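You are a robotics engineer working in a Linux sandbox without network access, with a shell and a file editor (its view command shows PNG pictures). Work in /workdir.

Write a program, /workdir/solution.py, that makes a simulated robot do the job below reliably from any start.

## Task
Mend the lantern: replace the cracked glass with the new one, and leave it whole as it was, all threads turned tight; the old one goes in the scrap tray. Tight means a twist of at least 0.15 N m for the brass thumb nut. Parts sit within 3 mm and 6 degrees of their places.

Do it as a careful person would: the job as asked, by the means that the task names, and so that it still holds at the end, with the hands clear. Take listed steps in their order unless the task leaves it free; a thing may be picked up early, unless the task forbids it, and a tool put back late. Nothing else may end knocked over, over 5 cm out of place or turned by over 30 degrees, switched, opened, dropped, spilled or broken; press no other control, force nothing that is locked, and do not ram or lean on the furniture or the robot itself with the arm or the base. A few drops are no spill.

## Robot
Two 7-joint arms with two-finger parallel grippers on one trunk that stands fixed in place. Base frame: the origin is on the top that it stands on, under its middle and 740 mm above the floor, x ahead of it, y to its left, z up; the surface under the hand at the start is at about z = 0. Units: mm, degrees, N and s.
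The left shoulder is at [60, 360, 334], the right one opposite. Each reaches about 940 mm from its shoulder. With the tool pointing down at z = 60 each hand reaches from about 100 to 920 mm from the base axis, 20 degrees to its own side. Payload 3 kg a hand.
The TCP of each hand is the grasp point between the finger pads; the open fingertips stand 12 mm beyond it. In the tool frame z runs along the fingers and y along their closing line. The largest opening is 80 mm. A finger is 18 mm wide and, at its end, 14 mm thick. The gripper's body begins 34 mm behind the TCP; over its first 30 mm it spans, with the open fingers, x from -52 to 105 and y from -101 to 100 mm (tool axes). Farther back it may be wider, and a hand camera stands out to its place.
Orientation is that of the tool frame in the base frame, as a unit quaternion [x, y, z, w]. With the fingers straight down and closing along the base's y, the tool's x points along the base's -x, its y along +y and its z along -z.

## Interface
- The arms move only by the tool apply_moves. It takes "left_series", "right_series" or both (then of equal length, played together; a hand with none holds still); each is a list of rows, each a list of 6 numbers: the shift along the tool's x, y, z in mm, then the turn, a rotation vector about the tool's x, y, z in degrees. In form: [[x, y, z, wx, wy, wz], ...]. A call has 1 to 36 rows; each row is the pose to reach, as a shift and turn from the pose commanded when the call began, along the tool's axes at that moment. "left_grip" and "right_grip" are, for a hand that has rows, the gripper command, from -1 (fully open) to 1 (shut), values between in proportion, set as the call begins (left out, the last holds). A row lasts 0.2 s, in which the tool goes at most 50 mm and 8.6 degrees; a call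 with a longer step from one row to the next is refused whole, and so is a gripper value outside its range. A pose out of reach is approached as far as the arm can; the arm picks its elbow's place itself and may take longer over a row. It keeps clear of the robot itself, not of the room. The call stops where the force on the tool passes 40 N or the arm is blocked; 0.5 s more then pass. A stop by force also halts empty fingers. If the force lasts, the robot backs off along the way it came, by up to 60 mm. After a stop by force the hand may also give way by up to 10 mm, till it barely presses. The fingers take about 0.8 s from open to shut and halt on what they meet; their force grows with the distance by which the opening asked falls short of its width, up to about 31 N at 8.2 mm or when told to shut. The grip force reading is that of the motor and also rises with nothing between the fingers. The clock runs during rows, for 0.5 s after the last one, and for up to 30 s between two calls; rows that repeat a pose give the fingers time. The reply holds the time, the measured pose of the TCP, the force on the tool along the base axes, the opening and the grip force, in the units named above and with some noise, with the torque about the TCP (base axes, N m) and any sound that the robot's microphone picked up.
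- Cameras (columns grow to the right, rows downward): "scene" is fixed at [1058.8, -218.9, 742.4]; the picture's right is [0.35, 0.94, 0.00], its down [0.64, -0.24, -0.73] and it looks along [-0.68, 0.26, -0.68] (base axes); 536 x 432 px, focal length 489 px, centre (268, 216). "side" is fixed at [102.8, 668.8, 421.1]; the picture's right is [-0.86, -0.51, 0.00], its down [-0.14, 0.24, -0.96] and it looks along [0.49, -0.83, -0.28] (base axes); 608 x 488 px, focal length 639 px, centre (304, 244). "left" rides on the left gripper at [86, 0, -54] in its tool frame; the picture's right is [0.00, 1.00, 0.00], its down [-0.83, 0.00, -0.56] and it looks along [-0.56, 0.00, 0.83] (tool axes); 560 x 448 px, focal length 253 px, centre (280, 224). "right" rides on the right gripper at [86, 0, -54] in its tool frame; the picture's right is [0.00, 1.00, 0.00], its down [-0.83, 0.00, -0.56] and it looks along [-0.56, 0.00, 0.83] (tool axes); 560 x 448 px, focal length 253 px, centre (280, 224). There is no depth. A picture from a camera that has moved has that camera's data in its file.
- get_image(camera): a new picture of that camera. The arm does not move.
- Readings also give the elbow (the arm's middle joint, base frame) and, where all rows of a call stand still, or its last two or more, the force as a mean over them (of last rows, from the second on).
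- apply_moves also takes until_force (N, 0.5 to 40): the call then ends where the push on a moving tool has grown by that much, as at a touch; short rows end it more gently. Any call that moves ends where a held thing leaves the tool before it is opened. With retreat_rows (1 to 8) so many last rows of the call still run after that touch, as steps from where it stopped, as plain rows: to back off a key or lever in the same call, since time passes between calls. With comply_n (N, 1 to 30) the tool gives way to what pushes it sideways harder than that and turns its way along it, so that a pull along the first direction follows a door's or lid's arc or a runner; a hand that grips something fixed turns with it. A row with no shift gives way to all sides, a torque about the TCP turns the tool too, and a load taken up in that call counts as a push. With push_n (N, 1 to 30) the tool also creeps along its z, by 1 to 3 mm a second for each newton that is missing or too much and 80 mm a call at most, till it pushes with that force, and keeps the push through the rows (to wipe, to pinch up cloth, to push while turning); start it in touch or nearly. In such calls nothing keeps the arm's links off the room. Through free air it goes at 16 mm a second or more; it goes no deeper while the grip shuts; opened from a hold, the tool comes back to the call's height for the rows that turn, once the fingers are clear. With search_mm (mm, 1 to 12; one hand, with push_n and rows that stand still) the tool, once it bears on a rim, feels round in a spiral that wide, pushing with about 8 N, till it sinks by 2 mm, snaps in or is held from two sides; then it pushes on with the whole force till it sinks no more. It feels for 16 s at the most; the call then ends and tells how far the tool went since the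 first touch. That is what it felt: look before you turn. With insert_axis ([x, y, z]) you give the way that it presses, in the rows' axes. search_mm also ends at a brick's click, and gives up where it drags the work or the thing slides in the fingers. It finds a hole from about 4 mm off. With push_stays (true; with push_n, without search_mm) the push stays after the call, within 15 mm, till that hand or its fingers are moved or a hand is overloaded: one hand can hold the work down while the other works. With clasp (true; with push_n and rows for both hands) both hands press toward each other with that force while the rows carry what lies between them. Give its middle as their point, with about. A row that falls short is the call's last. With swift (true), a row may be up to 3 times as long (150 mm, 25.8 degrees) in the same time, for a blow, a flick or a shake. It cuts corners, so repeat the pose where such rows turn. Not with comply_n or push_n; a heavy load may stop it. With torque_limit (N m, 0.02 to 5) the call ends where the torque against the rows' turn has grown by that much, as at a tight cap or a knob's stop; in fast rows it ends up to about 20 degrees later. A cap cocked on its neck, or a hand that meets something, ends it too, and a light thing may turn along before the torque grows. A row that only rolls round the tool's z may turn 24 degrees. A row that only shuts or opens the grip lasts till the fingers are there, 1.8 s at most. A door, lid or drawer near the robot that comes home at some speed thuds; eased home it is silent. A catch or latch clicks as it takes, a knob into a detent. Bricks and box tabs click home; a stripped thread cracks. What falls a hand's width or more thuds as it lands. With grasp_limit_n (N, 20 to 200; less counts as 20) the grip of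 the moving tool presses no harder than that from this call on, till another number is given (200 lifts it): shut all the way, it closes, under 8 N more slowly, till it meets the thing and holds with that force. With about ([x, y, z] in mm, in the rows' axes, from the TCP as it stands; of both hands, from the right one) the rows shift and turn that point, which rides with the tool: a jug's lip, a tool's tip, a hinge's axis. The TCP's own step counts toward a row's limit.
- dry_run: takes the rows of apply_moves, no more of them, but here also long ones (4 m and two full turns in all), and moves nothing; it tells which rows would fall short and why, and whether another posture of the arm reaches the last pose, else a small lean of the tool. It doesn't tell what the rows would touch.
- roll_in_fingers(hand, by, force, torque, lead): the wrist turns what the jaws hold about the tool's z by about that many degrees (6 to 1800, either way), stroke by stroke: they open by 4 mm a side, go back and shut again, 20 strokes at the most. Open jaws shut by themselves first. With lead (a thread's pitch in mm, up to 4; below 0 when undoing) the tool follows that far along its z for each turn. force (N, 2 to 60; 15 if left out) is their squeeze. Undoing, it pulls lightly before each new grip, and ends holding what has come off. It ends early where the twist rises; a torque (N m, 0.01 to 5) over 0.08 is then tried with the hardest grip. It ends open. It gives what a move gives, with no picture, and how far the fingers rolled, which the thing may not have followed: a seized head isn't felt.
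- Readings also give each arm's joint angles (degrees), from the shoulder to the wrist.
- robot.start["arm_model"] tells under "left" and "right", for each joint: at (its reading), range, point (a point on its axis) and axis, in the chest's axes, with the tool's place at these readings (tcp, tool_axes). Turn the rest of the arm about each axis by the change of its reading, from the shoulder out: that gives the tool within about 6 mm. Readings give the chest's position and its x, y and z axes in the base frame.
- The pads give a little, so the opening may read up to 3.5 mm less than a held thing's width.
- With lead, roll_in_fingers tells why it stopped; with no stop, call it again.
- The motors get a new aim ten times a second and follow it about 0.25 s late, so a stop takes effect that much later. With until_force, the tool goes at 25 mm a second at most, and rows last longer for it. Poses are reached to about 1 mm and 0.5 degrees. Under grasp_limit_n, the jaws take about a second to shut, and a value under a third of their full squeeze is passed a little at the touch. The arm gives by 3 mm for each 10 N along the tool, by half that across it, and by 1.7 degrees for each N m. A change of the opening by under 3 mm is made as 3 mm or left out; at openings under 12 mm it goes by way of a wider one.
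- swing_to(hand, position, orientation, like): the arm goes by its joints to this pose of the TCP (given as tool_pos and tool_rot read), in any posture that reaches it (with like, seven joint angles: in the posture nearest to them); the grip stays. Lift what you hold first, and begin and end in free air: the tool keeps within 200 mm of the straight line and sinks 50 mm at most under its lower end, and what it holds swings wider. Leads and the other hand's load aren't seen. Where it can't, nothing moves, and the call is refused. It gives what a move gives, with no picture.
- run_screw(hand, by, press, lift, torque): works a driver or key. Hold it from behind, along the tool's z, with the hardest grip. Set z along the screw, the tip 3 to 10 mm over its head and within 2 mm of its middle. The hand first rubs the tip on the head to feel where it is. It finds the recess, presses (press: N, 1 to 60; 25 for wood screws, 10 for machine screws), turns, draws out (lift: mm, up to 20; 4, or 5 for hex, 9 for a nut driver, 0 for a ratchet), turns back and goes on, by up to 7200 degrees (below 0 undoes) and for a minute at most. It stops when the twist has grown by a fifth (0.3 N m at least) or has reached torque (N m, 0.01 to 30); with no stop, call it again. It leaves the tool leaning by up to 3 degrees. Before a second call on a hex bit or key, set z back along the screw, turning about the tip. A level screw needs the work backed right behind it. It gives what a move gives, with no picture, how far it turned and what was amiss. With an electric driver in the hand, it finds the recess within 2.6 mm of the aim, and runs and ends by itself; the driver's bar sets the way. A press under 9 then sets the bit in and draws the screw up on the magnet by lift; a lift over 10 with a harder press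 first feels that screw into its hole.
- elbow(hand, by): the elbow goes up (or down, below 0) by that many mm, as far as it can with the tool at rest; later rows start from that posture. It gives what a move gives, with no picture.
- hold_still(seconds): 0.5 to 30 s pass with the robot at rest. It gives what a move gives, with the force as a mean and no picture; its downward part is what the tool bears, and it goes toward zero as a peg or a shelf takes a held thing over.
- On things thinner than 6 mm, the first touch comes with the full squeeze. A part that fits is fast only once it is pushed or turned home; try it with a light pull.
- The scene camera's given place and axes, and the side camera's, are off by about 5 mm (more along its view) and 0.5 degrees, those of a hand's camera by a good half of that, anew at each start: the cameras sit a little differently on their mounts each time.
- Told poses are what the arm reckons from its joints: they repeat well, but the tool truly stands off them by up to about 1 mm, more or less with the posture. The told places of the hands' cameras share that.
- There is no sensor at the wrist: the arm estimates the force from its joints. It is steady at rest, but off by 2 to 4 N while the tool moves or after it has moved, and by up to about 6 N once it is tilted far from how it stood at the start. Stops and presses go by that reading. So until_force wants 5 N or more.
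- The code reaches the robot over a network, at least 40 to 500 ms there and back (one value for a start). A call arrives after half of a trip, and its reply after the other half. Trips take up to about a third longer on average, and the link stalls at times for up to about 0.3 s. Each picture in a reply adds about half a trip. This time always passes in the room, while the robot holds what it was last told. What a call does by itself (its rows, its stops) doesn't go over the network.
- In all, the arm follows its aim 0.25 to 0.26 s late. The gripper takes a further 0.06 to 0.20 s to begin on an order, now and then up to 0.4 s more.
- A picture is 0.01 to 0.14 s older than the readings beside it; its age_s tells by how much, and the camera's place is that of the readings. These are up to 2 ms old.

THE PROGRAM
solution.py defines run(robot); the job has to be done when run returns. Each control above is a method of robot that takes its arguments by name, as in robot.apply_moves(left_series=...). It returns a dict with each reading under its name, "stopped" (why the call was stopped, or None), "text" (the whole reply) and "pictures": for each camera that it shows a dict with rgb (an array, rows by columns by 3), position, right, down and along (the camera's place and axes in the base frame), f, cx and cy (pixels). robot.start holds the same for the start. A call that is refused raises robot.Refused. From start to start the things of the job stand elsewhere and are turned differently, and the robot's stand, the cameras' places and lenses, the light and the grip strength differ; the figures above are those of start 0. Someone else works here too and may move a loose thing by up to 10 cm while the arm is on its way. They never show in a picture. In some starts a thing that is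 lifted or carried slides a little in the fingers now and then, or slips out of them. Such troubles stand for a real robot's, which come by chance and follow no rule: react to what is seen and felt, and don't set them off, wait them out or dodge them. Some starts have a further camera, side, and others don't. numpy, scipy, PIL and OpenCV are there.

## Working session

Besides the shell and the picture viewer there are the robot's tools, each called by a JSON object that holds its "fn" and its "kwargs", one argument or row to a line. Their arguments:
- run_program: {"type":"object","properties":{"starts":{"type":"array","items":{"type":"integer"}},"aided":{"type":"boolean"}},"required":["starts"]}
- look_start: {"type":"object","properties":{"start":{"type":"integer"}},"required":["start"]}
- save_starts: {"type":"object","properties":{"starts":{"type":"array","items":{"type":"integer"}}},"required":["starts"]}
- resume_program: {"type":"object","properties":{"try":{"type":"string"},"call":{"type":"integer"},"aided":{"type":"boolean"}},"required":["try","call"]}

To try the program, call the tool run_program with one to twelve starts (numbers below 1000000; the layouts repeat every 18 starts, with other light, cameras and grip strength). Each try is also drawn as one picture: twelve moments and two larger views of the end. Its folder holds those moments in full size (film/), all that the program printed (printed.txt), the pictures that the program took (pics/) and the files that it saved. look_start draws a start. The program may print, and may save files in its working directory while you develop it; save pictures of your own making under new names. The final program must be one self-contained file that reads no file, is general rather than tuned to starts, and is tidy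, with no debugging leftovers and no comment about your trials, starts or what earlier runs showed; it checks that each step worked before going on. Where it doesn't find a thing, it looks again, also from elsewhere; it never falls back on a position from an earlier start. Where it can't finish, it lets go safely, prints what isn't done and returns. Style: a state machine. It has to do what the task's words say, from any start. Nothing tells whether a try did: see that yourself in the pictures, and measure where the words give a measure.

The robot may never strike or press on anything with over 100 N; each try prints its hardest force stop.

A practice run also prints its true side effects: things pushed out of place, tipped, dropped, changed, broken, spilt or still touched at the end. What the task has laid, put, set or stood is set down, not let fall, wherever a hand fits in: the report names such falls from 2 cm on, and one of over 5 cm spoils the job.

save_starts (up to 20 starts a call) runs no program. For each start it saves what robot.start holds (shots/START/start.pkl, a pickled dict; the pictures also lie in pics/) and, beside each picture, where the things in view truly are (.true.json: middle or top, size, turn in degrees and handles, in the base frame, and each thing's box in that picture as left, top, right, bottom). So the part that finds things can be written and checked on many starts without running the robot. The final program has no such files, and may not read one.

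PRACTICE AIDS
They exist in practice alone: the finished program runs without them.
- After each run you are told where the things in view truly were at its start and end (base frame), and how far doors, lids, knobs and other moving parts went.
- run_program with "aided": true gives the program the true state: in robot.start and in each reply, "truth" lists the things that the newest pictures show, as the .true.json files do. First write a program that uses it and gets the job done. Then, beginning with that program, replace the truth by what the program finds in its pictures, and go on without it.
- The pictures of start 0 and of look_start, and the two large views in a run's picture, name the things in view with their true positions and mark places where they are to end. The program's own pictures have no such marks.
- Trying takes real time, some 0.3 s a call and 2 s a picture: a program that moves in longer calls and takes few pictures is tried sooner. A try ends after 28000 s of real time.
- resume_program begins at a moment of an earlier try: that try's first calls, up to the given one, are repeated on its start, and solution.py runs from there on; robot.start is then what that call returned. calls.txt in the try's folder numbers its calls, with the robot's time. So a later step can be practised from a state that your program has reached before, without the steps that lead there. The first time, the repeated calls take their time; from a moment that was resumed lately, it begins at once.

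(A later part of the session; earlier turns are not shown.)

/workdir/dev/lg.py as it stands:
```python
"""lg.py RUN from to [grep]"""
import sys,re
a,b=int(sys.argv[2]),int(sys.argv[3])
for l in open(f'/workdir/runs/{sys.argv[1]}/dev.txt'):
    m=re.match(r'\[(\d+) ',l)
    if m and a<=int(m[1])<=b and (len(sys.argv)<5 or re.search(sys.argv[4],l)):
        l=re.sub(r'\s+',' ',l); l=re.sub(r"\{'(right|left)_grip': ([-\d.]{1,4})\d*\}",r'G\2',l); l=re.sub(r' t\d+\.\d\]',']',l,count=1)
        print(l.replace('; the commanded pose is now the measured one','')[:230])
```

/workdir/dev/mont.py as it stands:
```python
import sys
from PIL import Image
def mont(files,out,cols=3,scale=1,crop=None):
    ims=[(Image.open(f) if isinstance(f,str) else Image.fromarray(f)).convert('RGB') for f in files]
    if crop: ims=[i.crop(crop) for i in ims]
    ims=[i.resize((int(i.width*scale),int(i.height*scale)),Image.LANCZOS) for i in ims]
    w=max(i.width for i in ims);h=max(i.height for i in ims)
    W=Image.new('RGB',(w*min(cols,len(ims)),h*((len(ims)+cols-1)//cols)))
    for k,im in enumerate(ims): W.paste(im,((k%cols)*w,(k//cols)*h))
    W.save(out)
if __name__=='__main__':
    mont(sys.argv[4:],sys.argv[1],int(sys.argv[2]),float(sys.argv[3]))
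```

```bash
cd /workdir && python3 dev/lg.py 017_start2 668 856 | cut -c1-250
```

```text
[668] r 6 [498.1 -80.7 208.8] y-190.9 tilt0.4 F[1.0, 1.0, 0.1] Tz0.04 w43.5 g0.2 
[668] STATE TIGHTEN nut dry 28 real 1452 
[670] r 12 G0.05 [497.9 -80.2 216.8] y-261.4 tilt0.2 F[1.3, 1.8, 0.6] Tz0.06 w38.4 g0.0 
[671] fit LANTERN [118] [459.8 -39.6 0. ] y-227.2 t0.0 d[0.3 0.3 0. ] s1.00 ok tern foot [459.0, -40.0, 71.0] y133.0 t0 
[672] r 4 [497.2 -79.7 179.8] y-261.9 tilt0.2 F[1.8, 0.4, 0.3] Tz0.01 w38.4 g0.1 
[673] fit LANTERN [119] [459.6 -39.3 0. ] y-227.2 t0.0 d[-0.2 0.2 0. ] s0.97 ok tern foot [459.0, -40.0, 71.0] y133.0 t0 
[674] r 4 [497.1 -80.2 180. ] y-191.8 tilt0.3 F[1.2, 1.0, 1.8] Tz0.05 w38.4 g0.0 
[675] fit NUT [119, 120] [497.2 -80.1 137.4] y-227.2 t0.0 d[ 0. -0.2 0.4] s1.00 ok thumb nut [496.0, -80.0, 143.0] y47.0 t0 | thumb nut [421.0, 0.0, 137.0] y71.0 t0 
[676] r 2 [497.2 -79.7 168.2] y-191.9 tilt0.4 F[2.2, 0.0, -0.5] Tz-0.06 w38.4 g0.1 
[677] r 2 [497.3 -79.8 168.2] y-191.9 tilt0.4 F[1.6, -0.3, 1.0] Tz-0.08 w38.4 g0.1 
[678] r 2 [497.1 -80.4 167.9] y-191.4 tilt0.3 F[2.1, -0.4, 0.5] Tz-0.1 w38.4 g0.0 
[679] r 6 {'until_force': 7.0} [496.5 -80.7 152.1] y-191.4 tilt0.3 F[3.5, 0.1, 0.9] Tz-0.07 w38.4 g0.0 
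[680] r 1 G1.0 [496.5 -80.6 152.1] y-191.5 tilt0.3 F[3.1, 0.6, 0.8] Tz-0.08 w23.5 g41.6 
[681] r 9 {'torque_limit': 0.25} [496.6 -80.6 151.9] y-261.6 tilt0.3 F[2.1, 1.5, 1.3] Tz0.02 w23.5 g41.0 
[682] r 4 G0.19 [496.5 -80.2 152.1] y-190.9 tilt0.3 F[3.0, 0.8, 1.2] Tz0.08 w32.3 g0.0 
[683] r 1 G1.0 [496.6 -80.6 152. ] y-191.6 tilt0.4 F[1.8, 0.6, 1.4] Tz0.09 w23.5 g41.3 
[684] r 9 {'torque_limit': 0.25} [496.6 -80.6 151.8] y-261.4 tilt0.3 F[1.5, 0.3, 1.7] Tz-0.05 w23.5 g41.5 
[685] r 4 G0.19 [497.4 -80.4 151.8] y-191.5 tilt0.3 F[2.9, 1.2, 0.6] Tz0.08 w31.6 g0.1 
[686] r 1 G1.0 [497.5 -80.5 151.8] y-191.6 tilt0.4 F[2.4, 0.2, 0.5] Tz0.05 w23.8 g41.4 
[687] r 9 {'torque_limit': 0.25} [496.9 -80.9 151.5] y-261.6 tilt0.1 F[1.0, 0.9, -0.2] Tz0.08 w23.8 g40.7 
[688] r 4 G0.19 [497.1 -80.7 151.8] y-191.1 tilt0.4 F[2.0, 1.3, -0.5] Tz-0.02 w31.6 g0.0 
[689] r 1 G1.0 [497. -80.5 151.7] y-191.4 tilt0.4 F[1.5, 1.6, 0.8] Tz-0.02 w22.8 g41.1 
[690] r 9 {'torque_limit': 0.25} [496.9 -80.8 151.5] y-261.7 tilt0.4 F[3.2, 1.3, 0.0] Tz0.04 w22.4 g40.9 
[691] r 1 G0.19 [496.9 -80.8 151.5] y-261.7 tilt0.4 F[2.9, 1.3, 0.1] Tz0.03 w32.6 g0.1 
[692] fit LANTERN [121] [459.7 -39.4 0. ] y-227.2 t0.0 d[-0.1 0.4 0. ] s0.93 ok tern foot [459.0, -40.0, 71.0] y133.0 t0 
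[693] r 4 [497.2 -80.8 151.7] y-191.4 tilt0.3 F[2.1, 1.7, 0.4] Tz-0.02 w32.6 g0.1 
[694] fit NUT [121, 122] [497.4 -80.2 136.5] y-227.4 t0.0 d[ 0.3 -0.1 -0.5] s0.92 ok thumb nut [497.0, -80.0, 143.0] y123.0 t0 | thumb nut [421.0, 0.0, 137.0] y71.0 t0 
[695] r 2 [497.5 -79.6 150.6] y-191.9 tilt0.3 F[2.6, 1.6, 1.3] Tz0.06 w32.6 g0.0 
[696] r 2 [497.1 -80.4 151.8] y-191.9 tilt0.4 F[2.5, 1.1, 0.2] Tz0.07 w32.6 g0.1 
[697] r 2 [497.4 -80.3 151.9] y-191.6 tilt0.2 F[0.9, 1.2, 1.2] Tz0.06 w32.6 g0.0 
[698] r 1 G1.0 [497.4 -80.5 151.9] y-191.7 tilt0.2 F[1.0, 0.5, 1.4] Tz0.05 w24.1 g40.8 
[699] r 9 {'torque_limit': 0.25} [497. -80.9 151.7] y-261.6 tilt0.2 F[0.5, -2.3, 5.6] Tz0.07 w24.1 g40.8 
[700] r 4 G0.19 [497.7 -79.9 151.7] y-191.4 tilt0.0 F[1.4, 1.0, 1.4] Tz0.03 w32.0 g0.2 
[701] r 1 G1.0 [498. -80.2 151.7] y-191.6 tilt0.0 F[2.3, -0.5, -0.2] Tz0.03 w22.4 g41.0 
[702] r 9 {'torque_limit': 0.25} [497.4 -80.9 151.5] y-261.7 tilt0.0 F[0.9, -2.6, 0.4] Tz0.07 w22.4 g41.0 
[703] r 4 G0.19 [497.3 -79.9 151.9] y-191.1 tilt0.3 F[1.8, 1.1, 0.7] Tz-0.09 w32.6 g0.1 
[704] r 1 G1.0 [497.4 -80.1 151.8] y-191.4 tilt0.3 F[1.7, 1.2, 1.2] Tz-0.04 w24.1 g40.7 
[705] r 9 {'torque_limit': 0.25} [497.2 -80.3 151.6] y-261.5 tilt0.3 F[2.3, 1.0, -0.6] Tz0.01 w24.1 g40.8 
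[706] r 4 G0.19 [497.3 -79.8 151.9] y-191.1 tilt0.2 F[1.6, 1.1, 1.4] Tz0.04 w32.0 g0.0 
[707] r 1 G1.0 [497.5 -80.2 151.8] y-191.8 tilt0.2 F[1.1, 0.3, 0.4] Tz0.05 w22.8 g41.0 
[708] r 9 {'torque_limit': 0.25} [497.3 -80.4 151.5] y-261.5 tilt0.1 F[1.7, 0.8, 1.4] Tz-0.05 w22.4 g40.8 
[709] r 1 G0.19 [497.2 -80.3 151.5] y-261.5 tilt0.1 F[1.6, 1.3, 1.3] Tz-0.04 w32.6 g0.1 
[710] fit LANTERN [123] [459.8 -39.2 0. ] y-227.4 t0.0 d[-0.4 0.5 0. ] s0.96 ok tern foot [459.0, -40.0, 71.0] y133.0 t0 
[711] r 4 [497.3 -80.1 150.7] y-191.5 tilt0.2 F[1.1, 0.5, 1.2] Tz0.04 w32.6 g0.1 
[712] fit NUT [123, 124] [497.5 -79.4 135.5] y-227.4 t0.0 d[ 0.1 0.8 -0.9] s0.94 ok thumb nut [497.0, -80.0, 142.0] y-150.0 t0 | thumb nut [421.0, 0.0, 137.0] y71.0 t0 
[713] r 2 [497.4 -79.3 150.7] y-191.8 tilt0.2 F[1.6, -0.5, 0.6] Tz0.04 w32.6 g0.1 
[714] r 1 G1.0 [497.4 -79.7 150.7] y-191.8 tilt0.3 F[0.5, -2.1, 0.7] Tz0.05 w24.1 g41.3 
[715] r 9 {'torque_limit': 0.25} [497.2 -79.8 150.5] y-261.8 tilt0.4 F[0.8, -0.4, -0.1] Tz0.18 w24.1 g41.5 
[716] r 4 G0.19 [497.5 -79.7 150.8] y-191.3 tilt0.0 F[2.0, 0.3, 0.6] Tz0.04 w32.0 g0.0 
[717] r 1 G1.0 [497.4 -79.7 150.7] y-192.0 tilt0.1 F[0.7, 0.4, -0.2] Tz0.05 w22.8 g40.8 
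[718] r 9 {'torque_limit': 0.25} [497.5 -80.2 150.5] y-261.8 tilt0.4 F[1.0, -0.3, 0.2] Tz0.07 w22.4 g40.6 
[719] r 4 G0.19 [497.6 -79.6 150.7] y-191.4 tilt0.2 F[2.1, 0.4, 0.6] Tz-0.02 w32.6 g0.0 
[720] r 1 G1.0 [497.6 -79.8 150.6] y-191.9 tilt0.2 F[1.3, -0.4, 0.5] Tz-0.02 w24.1 g40.5 
[721] r 9 {'torque_limit': 0.25} [497.4 -80. 150.5] y-262.0 tilt0.3 F[1.2, 0.2, 1.1] Tz-0.03 w24.1 g40.4 
[722] r 4 G0.19 [497.4 -80. 150.5] y-191.4 tilt0.6 F[2.6, 1.4, 0.7] Tz0.0 w32.0 g0.1 
[723] r 1 G1.0 [497.7 -79.7 151.6] y-191.9 tilt0.6 F[1.8, 0.2, 1.3] Tz0.03 w23.1 g41.3 
[724] r 9 {'torque_limit': 0.25} [497.6 -79.9 151.4] y-262.0 tilt0.3 F[1.3, 0.7, 3.9] Tz0.01 w22.4 g40.6 
[725] r 1 G0.19 [497.4 -80. 150. ] y-262.0 tilt0.3 F[2.7, 0.2, 1.7] Tz0.04 w32.6 g0.0 
[726] fit LANTERN [125] [459.7 -39. 0. ] y-227.4 t0.0 d[-0.6 -0.1 0. ] s0.93 ok tern foot [459.0, -40.0, 71.0] y133.0 t0 
[727] r 4 [497.4 -79.5 150.2] y-191.7 tilt0.6 F[2.1, 0.7, 0.1] Tz0.05 w32.6 g0.1 
[728] fit NUT [125, 126] [497.7 -79.3 134.8] y-226.9 t0.0 d[ 0.1 0.1 -0.7] s0.93 ok thumb nut [497.0, -80.0, 141.0] y-60.0 t0 | thumb nut [421.0, 0.0, 137.0] y72.0 t0 
[729] r 2 [497.6 -79.5 150.4] y-191.9 tilt0.3 F[2.7, 0.5, 0.0] Tz0.05 w32.6 g0.0 
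[730] r 2 [497.8 -78.8 149.5] y-191.9 tilt0.2 F[1.1, 0.2, 0.0] Tz0.03 w32.6 g0.0 
[731] r 2 [497.7 -79.9 149.6] y-191.4 tilt0.3 F[1.7, 1.0, 0.0] Tz0.05 w32.6 g0.0 
[732] r 1 G1.0 [497.7 -79.9 149.5] y-191.4 tilt0.3 F[1.7, 0.6, -0.2] Tz0.06 w24.1 g40.8 
[733] r 9 {'torque_limit': 0.25} [497.6 -80. 149.4] y-261.7 tilt0.2 F[2.2, 1.7, -0.5] Tz0.03 w24.1 g41.4 
[734] r 4 G0.19 [498.2 -79.6 149.5] y-191.1 tilt0.4 F[1.2, 1.1, 1.1] Tz0.05 w32.0 g0.0 
[735] r 1 G1.0 [498.2 -79.9 149.3] y-191.7 tilt0.3 F[2.3, 0.1, 1.7] Tz0.04 w23.1 g40.4 
[736] r 9 {'torque_limit': 0.25} [498.1 -80.7 149.1] y-261.6 tilt0.0 F[1.9, -3.3, 1.2] Tz-0.06 w22.4 g41.1 
[737] r 4 G0.19 [498.3 -79.3 149.9] y-191.3 tilt0.2 F[1.6, 0.3, 2.2] Tz-0.07 w32.6 g0.1 
[738] r 1 G1.0 [498.3 -79.4 149.8] y-191.4 tilt0.2 F[1.7, 0.0, 1.9] Tz-0.05 w24.1 g40.9 
[739] r 9 {'torque_limit': 0.25} [498.1 -79.5 149.7] y-261.6 tilt0.1 F[2.9, 0.5, 0.2] Tz-0.04 w24.1 g41.2 
[740] r 4 G0.19 [498.1 -79.3 149.8] y-191.2 tilt0.3 F[1.7, 1.1, 1.4] Tz-0.02 w32.0 g0.1 
[741] r 1 G1.0 [498.1 -79.3 149.8] y-191.5 tilt0.2 F[1.5, 1.4, 1.4] Tz0.0 w23.1 g41.2 
[742] r 9 {'torque_limit': 0.25} [498.1 -79.2 149.6] y-261.6 tilt0.2 F[0.2, 0.3, 0.3] Tz-0.01 w22.4 g41.0 
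[743] r 1 G0.19 [498.1 -79.3 149.6] y-261.6 tilt0.2 F[0.5, -0.2, 0.1] Tz-0.02 w32.6 g0.1 
[744] fit LANTERN [127] [460.2 -38.8 0. ] y-226.9 t0.0 d[0.1 0.3 0. ] s0.98 ok tern foot [460.0, -39.0, 71.0] y134.0 t0 
[745] r 4 [497.9 -79.5 148.7] y-191.4 tilt0.3 F[2.6, 1.6, 2.3] Tz0.02 w32.6 g0.1 
[746] fit NUT [127, 128] [498.2 -78.9 134. ] y-227.2 t0.0 d[ 0.5 0.4 -0.8] s0.93 ok thumb nut [498.0, -79.0, 140.0] y31.0 t0 | thumb nut [422.0, 0.0, 137.0] y72.0 t0 
[747] r 2 [497.9 -79.2 149.2] y-191.9 tilt0.2 F[2.1, 1.3, 0.5] Tz-0.08 w32.6 g0.1 
[748] r 2 [498.8 -78.4 149.5] y-191.9 tilt0.2 F[2.3, 1.6, 0.7] Tz-0.05 w32.6 g0.0 
[749] r 2 [498. -79. 149.] y-191.9 tilt0.2 F[2.1, 1.2, 0.3] Tz0.02 w32.6 g0.1 
[750] r 1 G1.0 [497.9 -79.1 148.9] y-191.4 tilt0.2 F[1.8, 1.2, 1.4] Tz0.03 w24.1 g41.0 
[751] r 9 {'torque_limit': 0.25} [498. -79. 148.7] y-261.7 tilt0.3 F[2.2, 0.8, 1.2] Tz-0.02 w24.1 g41.3 
[752] r 4 G0.19 [497.5 -79.2 148.7] y-191.3 tilt0.4 F[2.1, 1.1, 0.3] Tz0.0 w32.0 g0.0 
[753] r 1 G1.0 [498. -78.9 148.7] y-191.6 tilt0.1 F[1.7, 1.1, 0.5] Tz0.01 w22.8 g40.7 
[754] r 9 {'torque_limit': 0.25} [498.1 -78.8 148.5] y-261.4 tilt0.0 F[0.8, 0.8, 0.1] Tz0.01 w22.4 g41.1 
[755] r 4 G0.19 [498.2 -79. 148.5] y-191.3 tilt0.3 F[1.3, 1.3, 1.1] Tz-0.06 w32.6 g0.1 
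[756] r 1 G1.0 [498.2 -78.9 148.7] y-191.4 tilt0.3 F[1.5, 1.3, 1.6] Tz-0.02 w24.1 g41.1 
[757] r 9 {'torque_limit': 0.25} [497.9 -79. 148.5] y-261.5 tilt0.1 F[1.7, 0.3, 1.4] Tz0.01 w23.8 g41.1 
[758] r 4 G0.19 [498.1 -79. 148.7] y-191.3 tilt0.4 F[2.9, 0.8, -0.1] Tz0.0 w32.0 g0.0 
[759] r 1 G1.0 [498. -79.1 148.6] y-191.4 tilt0.3 F[2.0, 0.0, 0.4] Tz-0.01 w23.1 g41.2 
[760] r 9 {'torque_limit': 0.25} [497.8 -78.9 148.8] y-200.3 tilt0.1 F[1.6, 0.9, 0.4] Tz0.02 w22.4 g40.9 stopped in row 3 (right hand): the torque grew by the amount asked 
[761] r 5 [497.8 -78.9 148.8] y-210.1 tilt0.1 F[3.3, 2.2, 0.4] Tz-0.03 w22.4 g41.0 
[762] r 1 G0.19 [497.8 -78.9 148.8] y-210.1 tilt0.1 F[3.1, 2.4, 0.4] Tz-0.03 w32.6 g0.0 
[762] TWIST 0.0 
[763] r 1 G0.19 [497.8 -78.9 148.8] y-210.1 tilt0.1 F[3.1, 2.4, 0.4] Tz-0.04 w32.6 g0.1 
[764] fit LANTERN [129] [460. -38.6 0. ] y-227.2 t0.0 d[-0.8 -0. 0. ] s0.98 ok tern foot [460.0, -39.0, 71.0] y134.0 t0 
[765] r 2 [498. -79.2 148.7] y-191.8 tilt0.2 F[2.1, 0.4, -0.5] Tz-0.12 w32.6 g0.2 
[766] fit NUT [129, 130] [498.1 -78.8 133.4] y-226.6 t0.0 d[-0.1 0.1 -0.6] s0.86 ok thumb nut [498.0, -79.0, 140.0] y171.0 t0 | thumb nut [422.0, 1.0, 137.0] y72.0 t0 
[767] r 2 [497.9 -79.1 148.8] y-191.9 tilt0.2 F[2.2, 0.4, -0.6] Tz-0.12 w32.6 g0.0 
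[768] r 2 [497.7 -78.2 147.4] y-191.4 tilt0.2 F[1.3, 0.6, 2.2] Tz-0.07 w32.6 g0.1 
[769] r 2 [498. -79.2 148.8] y-191.9 tilt0.6 F[0.9, 1.0, 0.4] Tz-0.05 w32.6 g0.0 
[770] r 1 G1.0 [498. -79.2 148.8] y-191.9 tilt0.6 F[1.1, 1.0, 0.5] Tz-0.05 w24.1 g41.1 
[771] r 9 {'torque_limit': 0.25} [498. -79.1 148.6] y-262.1 tilt0.5 F[2.5, 0.2, 0.5] Tz0.02 w24.1 g40.9 
[772] r 4 G0.19 [498.8 -79. 148.7] y-191.6 tilt0.4 F[2.8, 1.3, 0.5] Tz-0.03 w32.0 g0.0 
[773] r 1 G1.0 [498.8 -79. 148.8] y-191.8 tilt0.4 F[2.7, 0.7, 2.1] Tz-0.01 w22.4 g41.2 
[774] r 9 {'torque_limit': 0.25} [498.2 -79.7 148.8] y-261.9 tilt0.4 F[-0.4, -1.5, 1.0] Tz-0.05 w22.4 g41.1 
[775] r 4 G0.19 [498.2 -79.3 149.1] y-191.6 tilt0.3 F[0.4, -0.1, 0.3] Tz-0.04 w32.6 g0.0 
[776] r 1 G1.0 [498.3 -79.5 149.5] y-191.7 tilt0.3 F[1.0, 0.3, 0.1] Tz-0.06 w24.1 g41.3 
[777] r 9 {'torque_limit': 0.25} [498. -79.8 149.3] y-262.1 tilt0.3 F[-1.1, -3.1, 4.0] Tz0.07 w24.1 g40.7 
[778] r 4 G0.19 [498.6 -79.1 148.7] y-191.4 tilt0.5 F[2.6, 1.4, -0.3] Tz-0.13 w32.0 g0.0 
[779] r 1 G1.0 [498.6 -79.4 148.6] y-192.1 tilt0.5 F[3.1, -1.0, 0.3] Tz-0.12 w22.8 g41.6 
[780] r 9 {'torque_limit': 0.25} [498. -79.8 148.6] y-262.0 tilt0.3 F[2.0, 1.2, 1.8] Tz0.11 w22.4 g40.9 stopped in row 9 (right hand): the torque grew by the amount asked 
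[780] TWIST 0.0 
[781] r 1 G0.19 [498.1 -79.7 148.6] y-262.0 tilt0.3 F[2.5, 1.8, 1.8] Tz0.13 w32.6 g0.0 
[782] fit LANTERN [131] [460.6 -38.1 0. ] y-226.6 t0.0 d[0.3 0.8 0. ] s0.98 ok tern foot [460.0, -39.0, 71.0] y133.0 t0 
[783] r 4 [497.8 -79.6 148.5] y-191.5 tilt0.3 F[2.6, 0.1, 0.2] Tz0.0 w32.6 g0.1 
[784] fit NUT [131, 132] [498.5 -78.6 132.9] y-227.4 t0.0 d[ 0.4 0.2 -0.5] s0.94 ok thumb nut [498.0, -79.0, 139.0] y-106.0 t0 | thumb nut [422.0, 1.0, 137.0] y72.0 t0 
[785] r 2 [498.4 -79.2 148.5] y-191.7 tilt0.3 F[3.2, 0.3, -0.2] Tz0.03 w32.6 g0.0 
[786] r 2 [499.4 -78.3 147.4] y-192.3 tilt0.4 F[1.4, 0.6, 1.1] Tz0.03 w32.6 g0.0 
[787] r 2 [498.2 -78.9 147.5] y-191.6 tilt0.2 F[1.0, 2.2, -0.3] Tz-0.06 w32.6 g0.1 
[788] r 1 G1.0 [498.2 -79. 147.5] y-191.6 tilt0.1 F[1.0, 1.5, -0.2] Tz-0.06 w24.1 g41.6 
[789] r 9 {'torque_limit': 0.25} [496.9 -77.9 148. ] y-201.0 tilt0.8 F[1.0, 2.2, 1.9] Tz-0.15 w23.8 g40.8 stopped in row 3 (right hand): the torque grew by the amount asked 
[790] r 5 [496.9 -78. 148. ] y-210.3 tilt0.8 F[-2.2, 2.7, 1.0] Tz0.13 w23.8 g41.5 
[791] r 1 G0.19 [497. -78.1 148.1] y-210.3 tilt0.8 F[1.3, -0.6, 0.8] Tz0.04 w32.0 g0.0 
[791] TWIST 0.09 
[792] r 1 G0.19 [496.9 -78. 148.1] y-210.3 tilt0.8 F[1.3, -0.5, 0.7] Tz0.04 w32.0 g0.0 
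[793] fit LANTERN [133] [459.6 -36.3 0. ] y-227.4 t0.0 d[-1.7 1.8 0. ] s0.98 ok tern foot [459.0, -37.0, 71.0] y133.0 t0 
[794] r 2 [497.9 -79. 147.3] y-191.3 tilt0.2 F[1.5, 0.1, 1.2] Tz-0.05 w32.0 g0.1 
[795] fit NUT [133, 134] [497.3 -77.4 132.9] y-227.3 t0.0 d[-1.2 1.2 -0.1] s0.93 ok thumb nut [496.0, -77.0, 139.0] y-125.0 t0 | thumb nut [422.0, 3.0, 137.0] y71.0 t0 
[796] r 2 [497.2 -77.3 147.8] y-191.8 tilt0.3 F[2.5, 1.0, 2.0] Tz0.02 w32.0 g0.1 
[797] r 1 G1.0 [497.3 -77.6 147.7] y-191.9 tilt0.2 F[2.5, 0.1, 1.3] Tz-0.02 w22.4 g40.4 
[798] r 9 {'torque_limit': 0.25} [496.1 -77.1 147.9] y-202.3 tilt0.6 F[0.3, 1.1, 2.2] Tz-0.01 w22.4 g41.0 stopped in row 3 (right hand): the torque grew by the amount asked 
[799] r 5 [496. -77.1 147.9] y-212.2 tilt0.7 F[1.8, 0.4, 0.3] Tz0.06 w22.4 g41.4 
[800] r 1 G0.19 [496.1 -77. 148.1] y-212.0 tilt0.4 F[1.2, 0.8, 1.0] Tz0.0 w32.6 g0.0 
[800] TWIST 0.06 
[801] r 1 G0.19 [496.1 -77. 148.1] y-212.0 tilt0.4 F[1.3, 0.8, 1.0] Tz0.0 w32.6 g0.1 
[802] fit LANTERN [135] [459.4 -35.1 0. ] y-227.3 t0.0 d[-0.7 1.8 0. ] s0.98 ok tern foot [459.0, -36.0, 71.0] y132.0 t0 
[803] r 2 [495.8 -77.2 147.5] y-191.7 tilt0.3 F[2.7, 0.5, 0.6] Tz-0.01 w32.6 g0.1 
[804] fit NUT [135, 136] [496.4 -76.6 132.6] y-228.1 t0.0 d[-0.9 0.7 -0.2] s0.89 ok thumb nut [496.0, -77.0, 139.0] y-145.0 t0 | thumb nut [422.0, 5.0, 137.0] y70.0 t0 
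[805] r 2 [496.6 -76.7 147.7] y-191.8 tilt0.4 F[2.2, 1.9, 1.0] Tz0.03 w32.6 g0.0 
[806] r 1 G1.0 [496.8 -76.9 147.9] y-191.8 tilt0.3 F[2.2, 1.3, 1.2] Tz0.01 w24.1 g40.5 
[807] r 9 {'torque_limit': 0.25} [495.8 -76.1 147.7] y-203.0 tilt0.6 F[-0.7, 1.7, 2.1] Tz0.06 w24.1 g41.4 stopped in row 3 (right hand): the torque grew by the amount asked 
[808] r 5 [495.7 -76.3 147.6] y-212.6 tilt0.9 F[-2.2, 0.1, 1.9] Tz0.14 w24.1 g40.9 
[809] r 1 G0.19 [495.9 -76.4 147.7] y-212.8 tilt0.9 F[2.2, -0.1, 0.0] Tz0.05 w32.0 g0.0 
[809] TWIST 0.09 
[810] r 1 G0.19 [495.8 -76.4 147.7] y-212.8 tilt0.9 F[2.3, 0.0, 0.0] Tz0.04 w32.0 g0.0 
[811] fit LANTERN [137] [459.4 -33.2 0. ] y-228.1 t0.0 d[-0.3 2.5 0. ] s0.98 ok tern foot [459.0, -34.0, 71.0] y130.0 t0 
[812] r 2 [496. -76.9 147.4] y-191.3 tilt0.3 F[1.3, 1.4, 0.4] Tz-0.01 w32.0 g0.2 
[813] fit NUT [137, 138] [495. -75.6 132.4] y-229.6 t0.0 d[-1.4 1. -0.2] s0.96 ok thumb nut [494.0, -76.0, 139.0] y-166.0 t0 | thumb nut [423.0, 8.0, 137.0] y68.0 t0 
[814] r 2 [495.2 -76.3 147.1] y-192.1 tilt0.0 F[1.8, 1.1, 0.7] Tz0.0 w32.0 g0.0 
[815] r 2 [494.5 -75. 148.5] y-192.1 tilt0.1 F[2.2, 1.3, 0.4] Tz-0.03 w32.0 g0.0 
[816] r 2 [495.3 -75.4 147. ] y-191.6 tilt0.1 F[2.2, 1.6, 0.9] Tz-0.02 w32.0 g0.1 
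[817] r 1 G1.0 [495.2 -75.8 146.9] y-191.6 tilt0.0 F[2.1, 1.1, 0.1] Tz-0.03 w22.4 g40.8 
[818] r 9 {'torque_limit': 0.25} [493.7 -74.7 146.8] y-204.1 tilt0.2 F[-1.3, 2.1, 1.1] Tz0.0 w22.4 g41.0 stopped in row 4 (right hand): the torque grew by the amount asked 
[819] r 5 [493.7 -74.9 146.7] y-213.6 tilt1.0 F[-1.7, 1.7, 1.8] Tz0.34 w22.4 g40.9 
[820] r 1 G0.19 [494.1 -75.1 146.7] y-213.6 tilt1.1 F[3.5, -1.1, 0.1] Tz0.03 w32.6 g0.1 
[820] TWIST 0.31 
[821] r 1 G0.19 [494. -75.1 146.6] y-213.6 tilt1.2 F[3.8, -1.3, 0.0] Tz0.03 w32.6 g0.0 
[822] fit LANTERN [139] [460.2 -30.1 0. ] y-229.6 t0.0 d[0.9 3.7 0. ] s0.98 ok tern foot [460.0, -31.0, 71.0] y127.0 t0 
[823] r 2 [494.5 -75.2 146.5] y-191.9 tilt0.2 F[1.9, 1.1, 0.3] Tz0.04 w32.6 g0.1 
[824] fit NUT [139, 140] [493.8 -74.2 132.6] y-232.6 t0.0 d[-1.2 1.5 0.2] s0.94 ok thumb nut [493.0, -74.0, 139.0] y169.0 t0 | thumb nut [426.0, 13.0, 137.0] y65.0 t0 
[825] r 2 [493.8 -74.4 148.1] y-191.6 tilt0.2 F[2.7, 0.5, 0.3] Tz-0.03 w32.6 g0.0 
[826] r 2 [493.8 -74.4 148.1] y-191.6 tilt0.2 F[2.7, 0.5, 0.4] Tz-0.02 w32.6 g0.0 
[827] r 2 [493.8 -74.3 146.8] y-192.1 tilt0.3 F[1.4, 0.7, 1.0] Tz0.05 w32.6 g0.1 
[828] r 1 G1.0 [493.9 -74.4 146.9] y-192.1 tilt0.5 F[1.9, -0.1, 0.6] Tz0.08 w24.1 g41.6 
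[829] r 9 {'torque_limit': 0.25} [493.5 -73.9 146.8] y-226.4 tilt1.0 F[0.3, 0.5, 0.4] Tz-0.03 w24.1 g40.9 stopped in row 5 (right hand): the torque grew by the amount asked 
[830] r 5 [493.4 -74. 146.8] y-235.5 tilt1.2 F[0.5, -1.9, 0.4] Tz0.24 w24.1 g41.1 
[831] r 1 G0.19 [493.7 -73.6 147.8] y-236.1 tilt0.7 F[2.4, 0.6, 3.7] Tz0.05 w32.0 g0.0 
[831] TWIST 0.19 
[832] r 1 G0.19 [493.7 -73.6 147.8] y-236.1 tilt0.7 F[2.5, 0.6, 3.7] Tz0.05 w32.0 g0.0 
[833] fit LANTERN [141] [461.8 -26.1 0. ] y-232.6 t0.0 d[1.4 4.4 0. ] s0.18 BAD tern foot [476.0, -21.0, 71.0] y108.0 t0 
[833] best_fit 7 of 21 
[833] fit LANTERN [141] [476.4 -20.1 0. ] y-256.6 t0.0 d[-4.6 0.5 0. ] s0.98 ok tern foot [476.0, -21.0, 71.0] y108.0 t0 
[833] PRINT TIGHTEN: the lantern has turned 
[834] r 1 G-0.0 [493.8 -73.6 147.9] y-236.0 tilt0.6 F[1.4, -0.5, 4.4] Tz0.06 w42.2 g0.0 
[835] r 4 {'until_force': 15.0} [493.6 -73.6 166.6] y-235.9 tilt0.3 F[2.5, 1.6, -0.6] Tz0.03 w42.2 g0.0 
[835] STATE TIGHTEN nut dry 29 real 1847 
[837] r 12 G0.05 [493.6 -74. 211.6] y72.8 tilt0.3 F[1.5, 1.0, 0.3] Tz0.01 w38.1 g0.1 
[838] fit LANTERN [142] [477.1 -20.4 0. ] y-252.6 t0.0 d[0.1 1.4 0. ] s1.00 ok tern foot [476.0, -21.0, 71.0] y108.0 t0 
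[839] r 4 [493.4 -72.9 175.7] y72.9 tilt0.5 F[1.8, 0.7, -0.5] Tz0.04 w38.1 g0.1 
[840] fit LANTERN [143] [476.9 -20.6 0. ] y-252.6 t0.0 d[-0.2 -0.1 0. ] s0.97 ok tern foot [476.0, -21.0, 71.0] y108.0 t0 
[841] r 4 [493.6 -73.3 175.6] y-216.8 tilt0.3 F[2.7, 1.2, 0.8] Tz0.02 w38.1 g0.1 
[842] fit NUT [143, 144] [493.4 -73.3 132.7] y-252.5 t0.0 d[-0.1 -0.4 0.1] s1.00 ok thumb nut [493.0, -73.0, 139.0] y125.0 t0 | thumb nut [459.0, 31.0, 137.0] y46.0 t0 
[843] r 2 [492.6 -73.1 163.9] y-217.6 tilt0.2 F[1.4, 0.0, 0.7] Tz0.14 w38.1 g0.1 
[844] r 2 [493.6 -73.6 164.1] y-217.1 tilt0.4 F[2.1, 0.3, 0.1] Tz0.17 w38.1 g0.0 
[845] r 2 [493.8 -73.3 163.3] y-217.1 tilt0.2 F[1.3, 0.9, 0.4] Tz0.11 w38.1 g0.1 
[846] r 6 {'until_force': 7.0} [494.2 -73.7 146.8] y-217.1 tilt0.2 F[2.2, 1.4, 0.6] Tz0.1 w38.1 g0.1 
[847] r 1 G1.0 [494. -73.8 147.2] y-217.1 tilt0.2 F[1.3, 1.7, 0.8] Tz0.13 w22.4 g41.3 
[848] r 9 {'torque_limit': 0.25} [494. -73.2 147.1] y-243.2 tilt0.9 F[0.6, -1.2, 1.5] Tz-0.05 w22.4 g40.7 stopped in row 4 (right hand): the torque grew by the amount asked 
[849] r 5 [493.9 -73.3 147.1] y-252.8 tilt1.2 F[2.2, -0.4, 1.5] Tz0.09 w22.4 g40.6 
[850] r 1 G0.19 [493.9 -73.6 147.3] y-252.8 tilt0.9 F[2.0, -1.4, 2.7] Tz0.02 w32.6 g0.0 
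[850] TWIST 0.07 
[851] r 1 G0.19 [493.9 -73.6 147.3] y-252.8 tilt0.9 F[2.1, -1.4, 2.7] Tz0.0 w32.6 g0.1 
[852] fit LANTERN [145] [491.1 -16.4 0. ] y-252.5 t0.0 d[14.3 4.5 0. ] s0.88 ok tern foot [490.0, -17.0, 71.0] y93.0 t0 
[852] PRINT TIGHTEN: the lantern has turned 
[853] r 1 G-0.0 [493.9 -73.7 147.5] y-252.8 tilt0.7 F[2.0, -0.7, 1.8] Tz0.03 w42.5 g0.1 
[854] r 5 {'until_force': 15.0} [493.9 -73.1 166.9] y-252.8 tilt0.5 F[2.1, 0.3, -0.4] Tz-0.06 w42.5 g0.2 
[854] STATE TIGHTEN nut dry 30 real 1880 
[856] r 12 G0.05 [493.9 -71.9 212.3] y57.1 tilt0.7 F[1.5, 0.9, 1.3] Tz-0.11 w38.4 g0.0 
```

```bash
cd /workdir && cat dev/vw.py; python3 dev/lg.py 017_start2 380 668 'fit NUT|TWIST|STATE|PRINT|ROD_TIP|ROOF' | cut -c1-220
```

```text
import sys,pickle,glob; sys.path.insert(0,'/workdir/dev')
from mont import *
exec(''.join(open(f).read() for f in sorted(glob.glob('/workdir/dev/p[0-8]_*.py'))))
np.set_printoptions(precision=1,suppress=True,linewidth=200)
def views(run): return pickle.load(open(f'/workdir/runs/{run}/views.pkl','rb'))
def mkv(d):
    cam=Camera(); cam.mount=d['mount']; cam.wood=d['wood']; cam.calibrated=bool(np.any(d['mount']))
    a=d['told'][1]; pic=dict(rgb=cv2.imdecode(d['jpg'],1),right=a[:,0],down=a[:,1],along=a[:,2],position=d['told'][0],f=d['f'],cx=d['c'][0]+.5,cy=d['c'][1]+.5)
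    v=View(pic,cam,d['limbs'],d['tool'] and Pose(*d['tool']),d['opening'],d.get('load',())); v.d=d; return v
def tr(d,name): return [x for x in d['truth'] or [] if x['name']==name]
def draw(v,shape=None,pose=None,k=2,reach=2.0,box=None):
    im=cv2.resize((v.rgb*(0.6+0.4*v.map('open')[...,None])).astype('u1'),None,fx=k,fy=k,interpolation=cv2.INTER_CUBIC)
    if shape:
        e=find_edges(v,shape,pose,None,reach)
        if e:
            P=v.project(pose(e[0])); ok=e[3]&(abs(((P-e[1])*e[2]).sum(-1))<e[4])
            for p,q,o,f in zip(P,e[1],ok,e[3]):
                cv2.circle(im,tuple(((p+.5)*k).astype(int)),1,(0,255,0) if o else (255,0,0) if f else (0,0,255),-1)
    return im if box is None else im[box[1]*k:box[3]*k,box[0]*k:box[2]*k]
[380] fit ROOF [68] [496.5 136.8 16. ] y-213.1 t0.2 d[ 1. -0.6 0.1] s1.00 ok tern roof [495.0, 137.0, 49.0] y147.0 t0 
[380] STATE SEAT_ROOF roof dry 17 real 829 
[388] fit ROOF [70] [463.5 -37. 161.1] y-221.2 t0.2 d[-0.6 -0.2 -3.9] s1.00 ok tern roof [463.0, -37.0, 194.0] y139.0 t0 
[394] fit ROOF [71] [464.4 -38.5 127.9] y-219.5 t0.3 d[0.3 0.1 0. ] s0.78 ok tern roof [463.0, -39.0, 161.0] y141.0 t0 
[396] STATE PICK_UP nut dry 20 real 859 
[399] fit NUT [72] [649.8 -3.5 0. ] y-58.8 t0.0 d[ 0.2 -0.4 0. ] s1.00 ok thumb nut [613.0, 62.0, 6.0] y89.0 t0 | thumb nut [649.0, -3.0, 6.0] y145.0 t0 
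[403] fit NUT [73] [649.7 -3.2 0. ] y-58.8 t0.0 d[-0.1 0.3 0. ] s1.00 ok thumb nut [613.0, 62.0, 6.0] y89.0 t0 | thumb nut [649.0, -3.0, 6.0] y145.0 t0 
[409] fit NUT [74] [649.8 -4.1 15.5] y46.2 t0.3 d[ 0.5 -0.5 0.5] s1.00 ok thumb nut [613.0, 62.0, 6.0] y89.0 t0 | thumb nut [649.0, -4.0, 21.0] y145.0 t0 
[409] STATE SET_NUT nut dry 21 real 875 
[419] fit NUT [77] [422. -3.8 162. ] y-4.5 t0.2 d[ 0. 0.3 -0. ] s1.00 ok thumb nut [613.0, 62.0, 6.0] y89.0 t0 | thumb nut [421.0, -4.0, 168.0] y95.0 t0 
[419] fit ROD_TIP [76, 77] [421.6 -3.2 0. ] y0.0 t0.0 d[-0.2 0.5 0. ] s1.00 ok tern foot [463.0, -38.0, 71.0] y140.0 t0 
[424] fit NUT [78] [421.3 -3.4 137.3] y-5.0 t0.4 d[-0. 0. -0.3] s1.00 ok thumb nut [613.0, 62.0, 6.0] y89.0 t0 | thumb nut [421.0, -4.0, 143.0] y95.0 t0 
[426] STATE TIGHTEN nut dry 22 real 912 
[435] fit NUT [80, 81] [421.4 -3.6 137.3] y-219.4 t0.0 d[-0.2 0.3 0.3] s0.93 ok thumb nut [613.0, 62.0, 6.0] y89.0 t0 | thumb nut [421.0, -4.0, 143.0] y95.0 t0 
[457] fit NUT [82, 83] [421.3 -3.2 136.4] y-219.5 t0.0 d[-0.1 0.3 -0.6] s0.91 ok thumb nut [613.0, 62.0, 6.0] y89.0 t0 | thumb nut [420.0, -3.0, 143.0] y134.0 t0 
[478] fit NUT [84, 85] [420.8 -3.1 135.6] y-220.1 t0.0 d[-0.5 0.1 -0.8] s0.90 ok thumb nut [613.0, 62.0, 6.0] y89.0 t0 | thumb nut [420.0, -3.0, 142.0] y157.0 t0 
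[499] fit NUT [86, 87] [420.8 -2.8 134.8] y-219.9 t0.0 d[-0. 0.3 -0.8] s0.92 ok thumb nut [613.0, 62.0, 6.0] y89.0 t0 | thumb nut [420.0, -3.0, 141.0] y178.0 t0 
[520] fit NUT [88, 89] [420.9 -2.5 133.6] y-219.9 t0.0 d[ 0.1 0.3 -1.2] s0.90 ok thumb nut [613.0, 62.0, 6.0] y89.0 t0 | thumb nut [420.0, -2.0, 140.0] y-158.0 t0 
[541] fit NUT [90, 91] [420.7 -2.7 132.6] y-220.4 t0.0 d[-0.2 -0.2 -1. ] s0.90 ok thumb nut [613.0, 62.0, 6.0] y89.0 t0 | thumb nut [420.0, -3.0, 139.0] y-138.0 t0 
[560] fit NUT [92, 93] [420.4 -2.5 131.7] y-220.2 t0.0 d[-0.3 0.2 -0.9] s0.90 ok thumb nut [613.0, 62.0, 6.0] y89.0 t0 | thumb nut [420.0, -3.0, 138.0] y-114.0 t0 
[567] fit NUT [94, 95] [420.6 -2.2 131.6] y-219.8 t0.0 d[ 0.2 0.2 -0.1] s0.90 ok thumb nut [613.0, 62.0, 6.0] y89.0 t0 | thumb nut [420.0, -2.0, 138.0] y178.0 t0 
[574] TWIST 0.08 
[578] fit NUT [96, 97] [421.1 -1.2 131.8] y-219.9 t0.0 d[0.5 1.1 0.2] s0.92 ok thumb nut [613.0, 62.0, 6.0] y89.0 t0 | thumb nut [420.0, -1.0, 138.0] y156.0 t0 
[587] fit NUT [98, 99] [421.4 -0.5 131.4] y-221.1 t0.0 d[ 0.4 0.7 -0.4] s0.90 ok thumb nut [613.0, 62.0, 6.0] y89.0 t0 | thumb nut [421.0, -1.0, 137.0] y90.0 t0 
[594] TWIST 0.48 
[598] fit NUT [100, 101] [422.5 -0.2 131. ] y-224.5 t0.0 d[ 1.1 0.2 -0.3] s0.96 ok thumb nut [613.0, 62.0, 6.0] y89.0 t0 | thumb nut [421.0, 0.0, 137.0] y72.0 t0 
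[602] STATE PICK_UP nut dry 23 real 1314 
[605] fit NUT [102] [614. 62. 0.] y67.5 t0.0 d[-0.3 -0.2 0. ] s1.00 ok thumb nut [613.0, 62.0, 6.0] y89.0 t0 | thumb nut [421.0, 0.0, 137.0] y72.0 t0 
[610] fit NUT [103] [613.9 62. 0. ] y67.5 t0.0 d[-0.1 -0. 0. ] s1.00 ok thumb nut [613.0, 62.0, 6.0] y89.0 t0 | thumb nut [421.0, 0.0, 137.0] y72.0 t0 
[616] fit NUT [104] [613.8 62.5 16. ] y-7.5 t0.5 d[0. 0. 0.1] s1.00 ok thumb nut [613.0, 62.0, 22.0] y89.0 t0 | thumb nut [421.0, 0.0, 137.0] y72.0 t0 
[616] STATE SET_NUT nut dry 24 real 1329 
[623] fit NUT [107] [500.2 -77.2 161.8] y-189.3 t1.1 d[ 0.1 0.7 -0.4] s0.64 ok thumb nut [500.0, -77.0, 168.0] y-89.0 t1 | thumb nut [421.0, 0.0, 137.0] y72.0 t0 
[623] fit NUT [107] [504.4 -77.9 164.5] y-189.3 t2.7 d[-0.3 0.7 1.4] s0.67 ok thumb nut [500.0, -77.0, 168.0] y-89.0 t1 | thumb nut [421.0, 0.0, 137.0] y72.0 t0 
[623] fit ROD_TIP [106, 107] [499.3 -78.6 0. ] y0.0 t0.0 d[ 0.4 -0.2 0. ] s0.88 ok tern foot [460.0, -39.0, 71.0] y134.0 t0 
[628] fit NUT [108] [501.8 -79.1 139.1] y-189.6 t1.7 d[-0. -0. -0.5] s0.89 ok thumb nut [498.0, -79.0, 143.0] y-87.0 t0 | thumb nut [421.0, 0.0, 137.0] y72.0 t0 
[629] PRINT SET_NUT: the nut does not go into its place 
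[630] STATE PUT_ASIDE nut dry 25 real 1372 
[633] fit NUT [109] [529.5 125.4 25.2] y-149.2 t1.0 d[ 0.1 -0.2 0.2] s0.50 BAD thumb nut [526.0, 123.0, 30.0] y-35.0 t1 | thumb nut [421.0, 0.0, 137.0] y71.0 t0 
[633] fit NUT [109] [522.9 121.5 21. ] y-149.3 t2.7 d[-1.4 -1. -3.8] s0.54 BAD thumb nut [526.0, 123.0, 30.0] y-35.0 t1 | thumb nut [421.0, 0.0, 137.0] y71.0 t0 
[639] fit NUT [110] [526.7 123.8 0. ] y-149.2 t0.0 d[-3.1 -2. 0. ] s1.00 ok thumb nut [526.0, 124.0, 6.0] y-35.0 t0 | thumb nut [421.0, 0.0, 137.0] y71.0 t0 
[639] STATE PICK_UP nut dry 26 real 1404 
[642] fit NUT [111] [526.7 124. 0. ] y-149.2 t0.0 d[0. 0.1 0. ] s1.00 ok thumb nut [526.0, 124.0, 6.0] y-35.0 t0 | thumb nut [421.0, 0.0, 137.0] y71.0 t0 
[647] fit NUT [112] [526.9 124.2 0. ] y-149.2 t0.0 d[0.2 0.2 0. ] s1.00 ok thumb nut [526.0, 124.0, 6.0] y-35.0 t0 | thumb nut [421.0, 0.0, 137.0] y71.0 t0 
[652] fit NUT [113] [527.7 124.7 16. ] y-269.1 t0.3 d[ 0.8 -0. 0.1] s1.00 ok thumb nut [527.0, 124.0, 22.0] y-34.0 t1 | thumb nut [421.0, 0.0, 137.0] y71.0 t0 
[652] STATE SET_NUT nut dry 27 real 1421 
[661] fit NUT [116] [496.8 -80.2 161.4] y-190.8 t0.6 d[ 0.1 0. -0.2] s0.72 ok thumb nut [496.0, -80.0, 168.0] y45.0 t0 | thumb nut [421.0, 0.0, 137.0] y71.0 t0 
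[661] fit ROD_TIP [115, 116] [497.2 -80. 0. ] y0.0 t0.0 d[-0.2 -0.3 0. ] s1.00 ok tern foot [459.0, -40.0, 71.0] y133.0 t0 
[666] fit NUT [117] [496.9 -80.3 137.1] y-190.9 t0.1 d[ 0. -0.1 -0.1] s0.79 ok thumb nut [496.0, -80.0, 143.0] y47.0 t0 | thumb nut [421.0, 0.0, 137.0] y71.0 t0 
[668] STATE TIGHTEN nut dry 28 real 1452 
```

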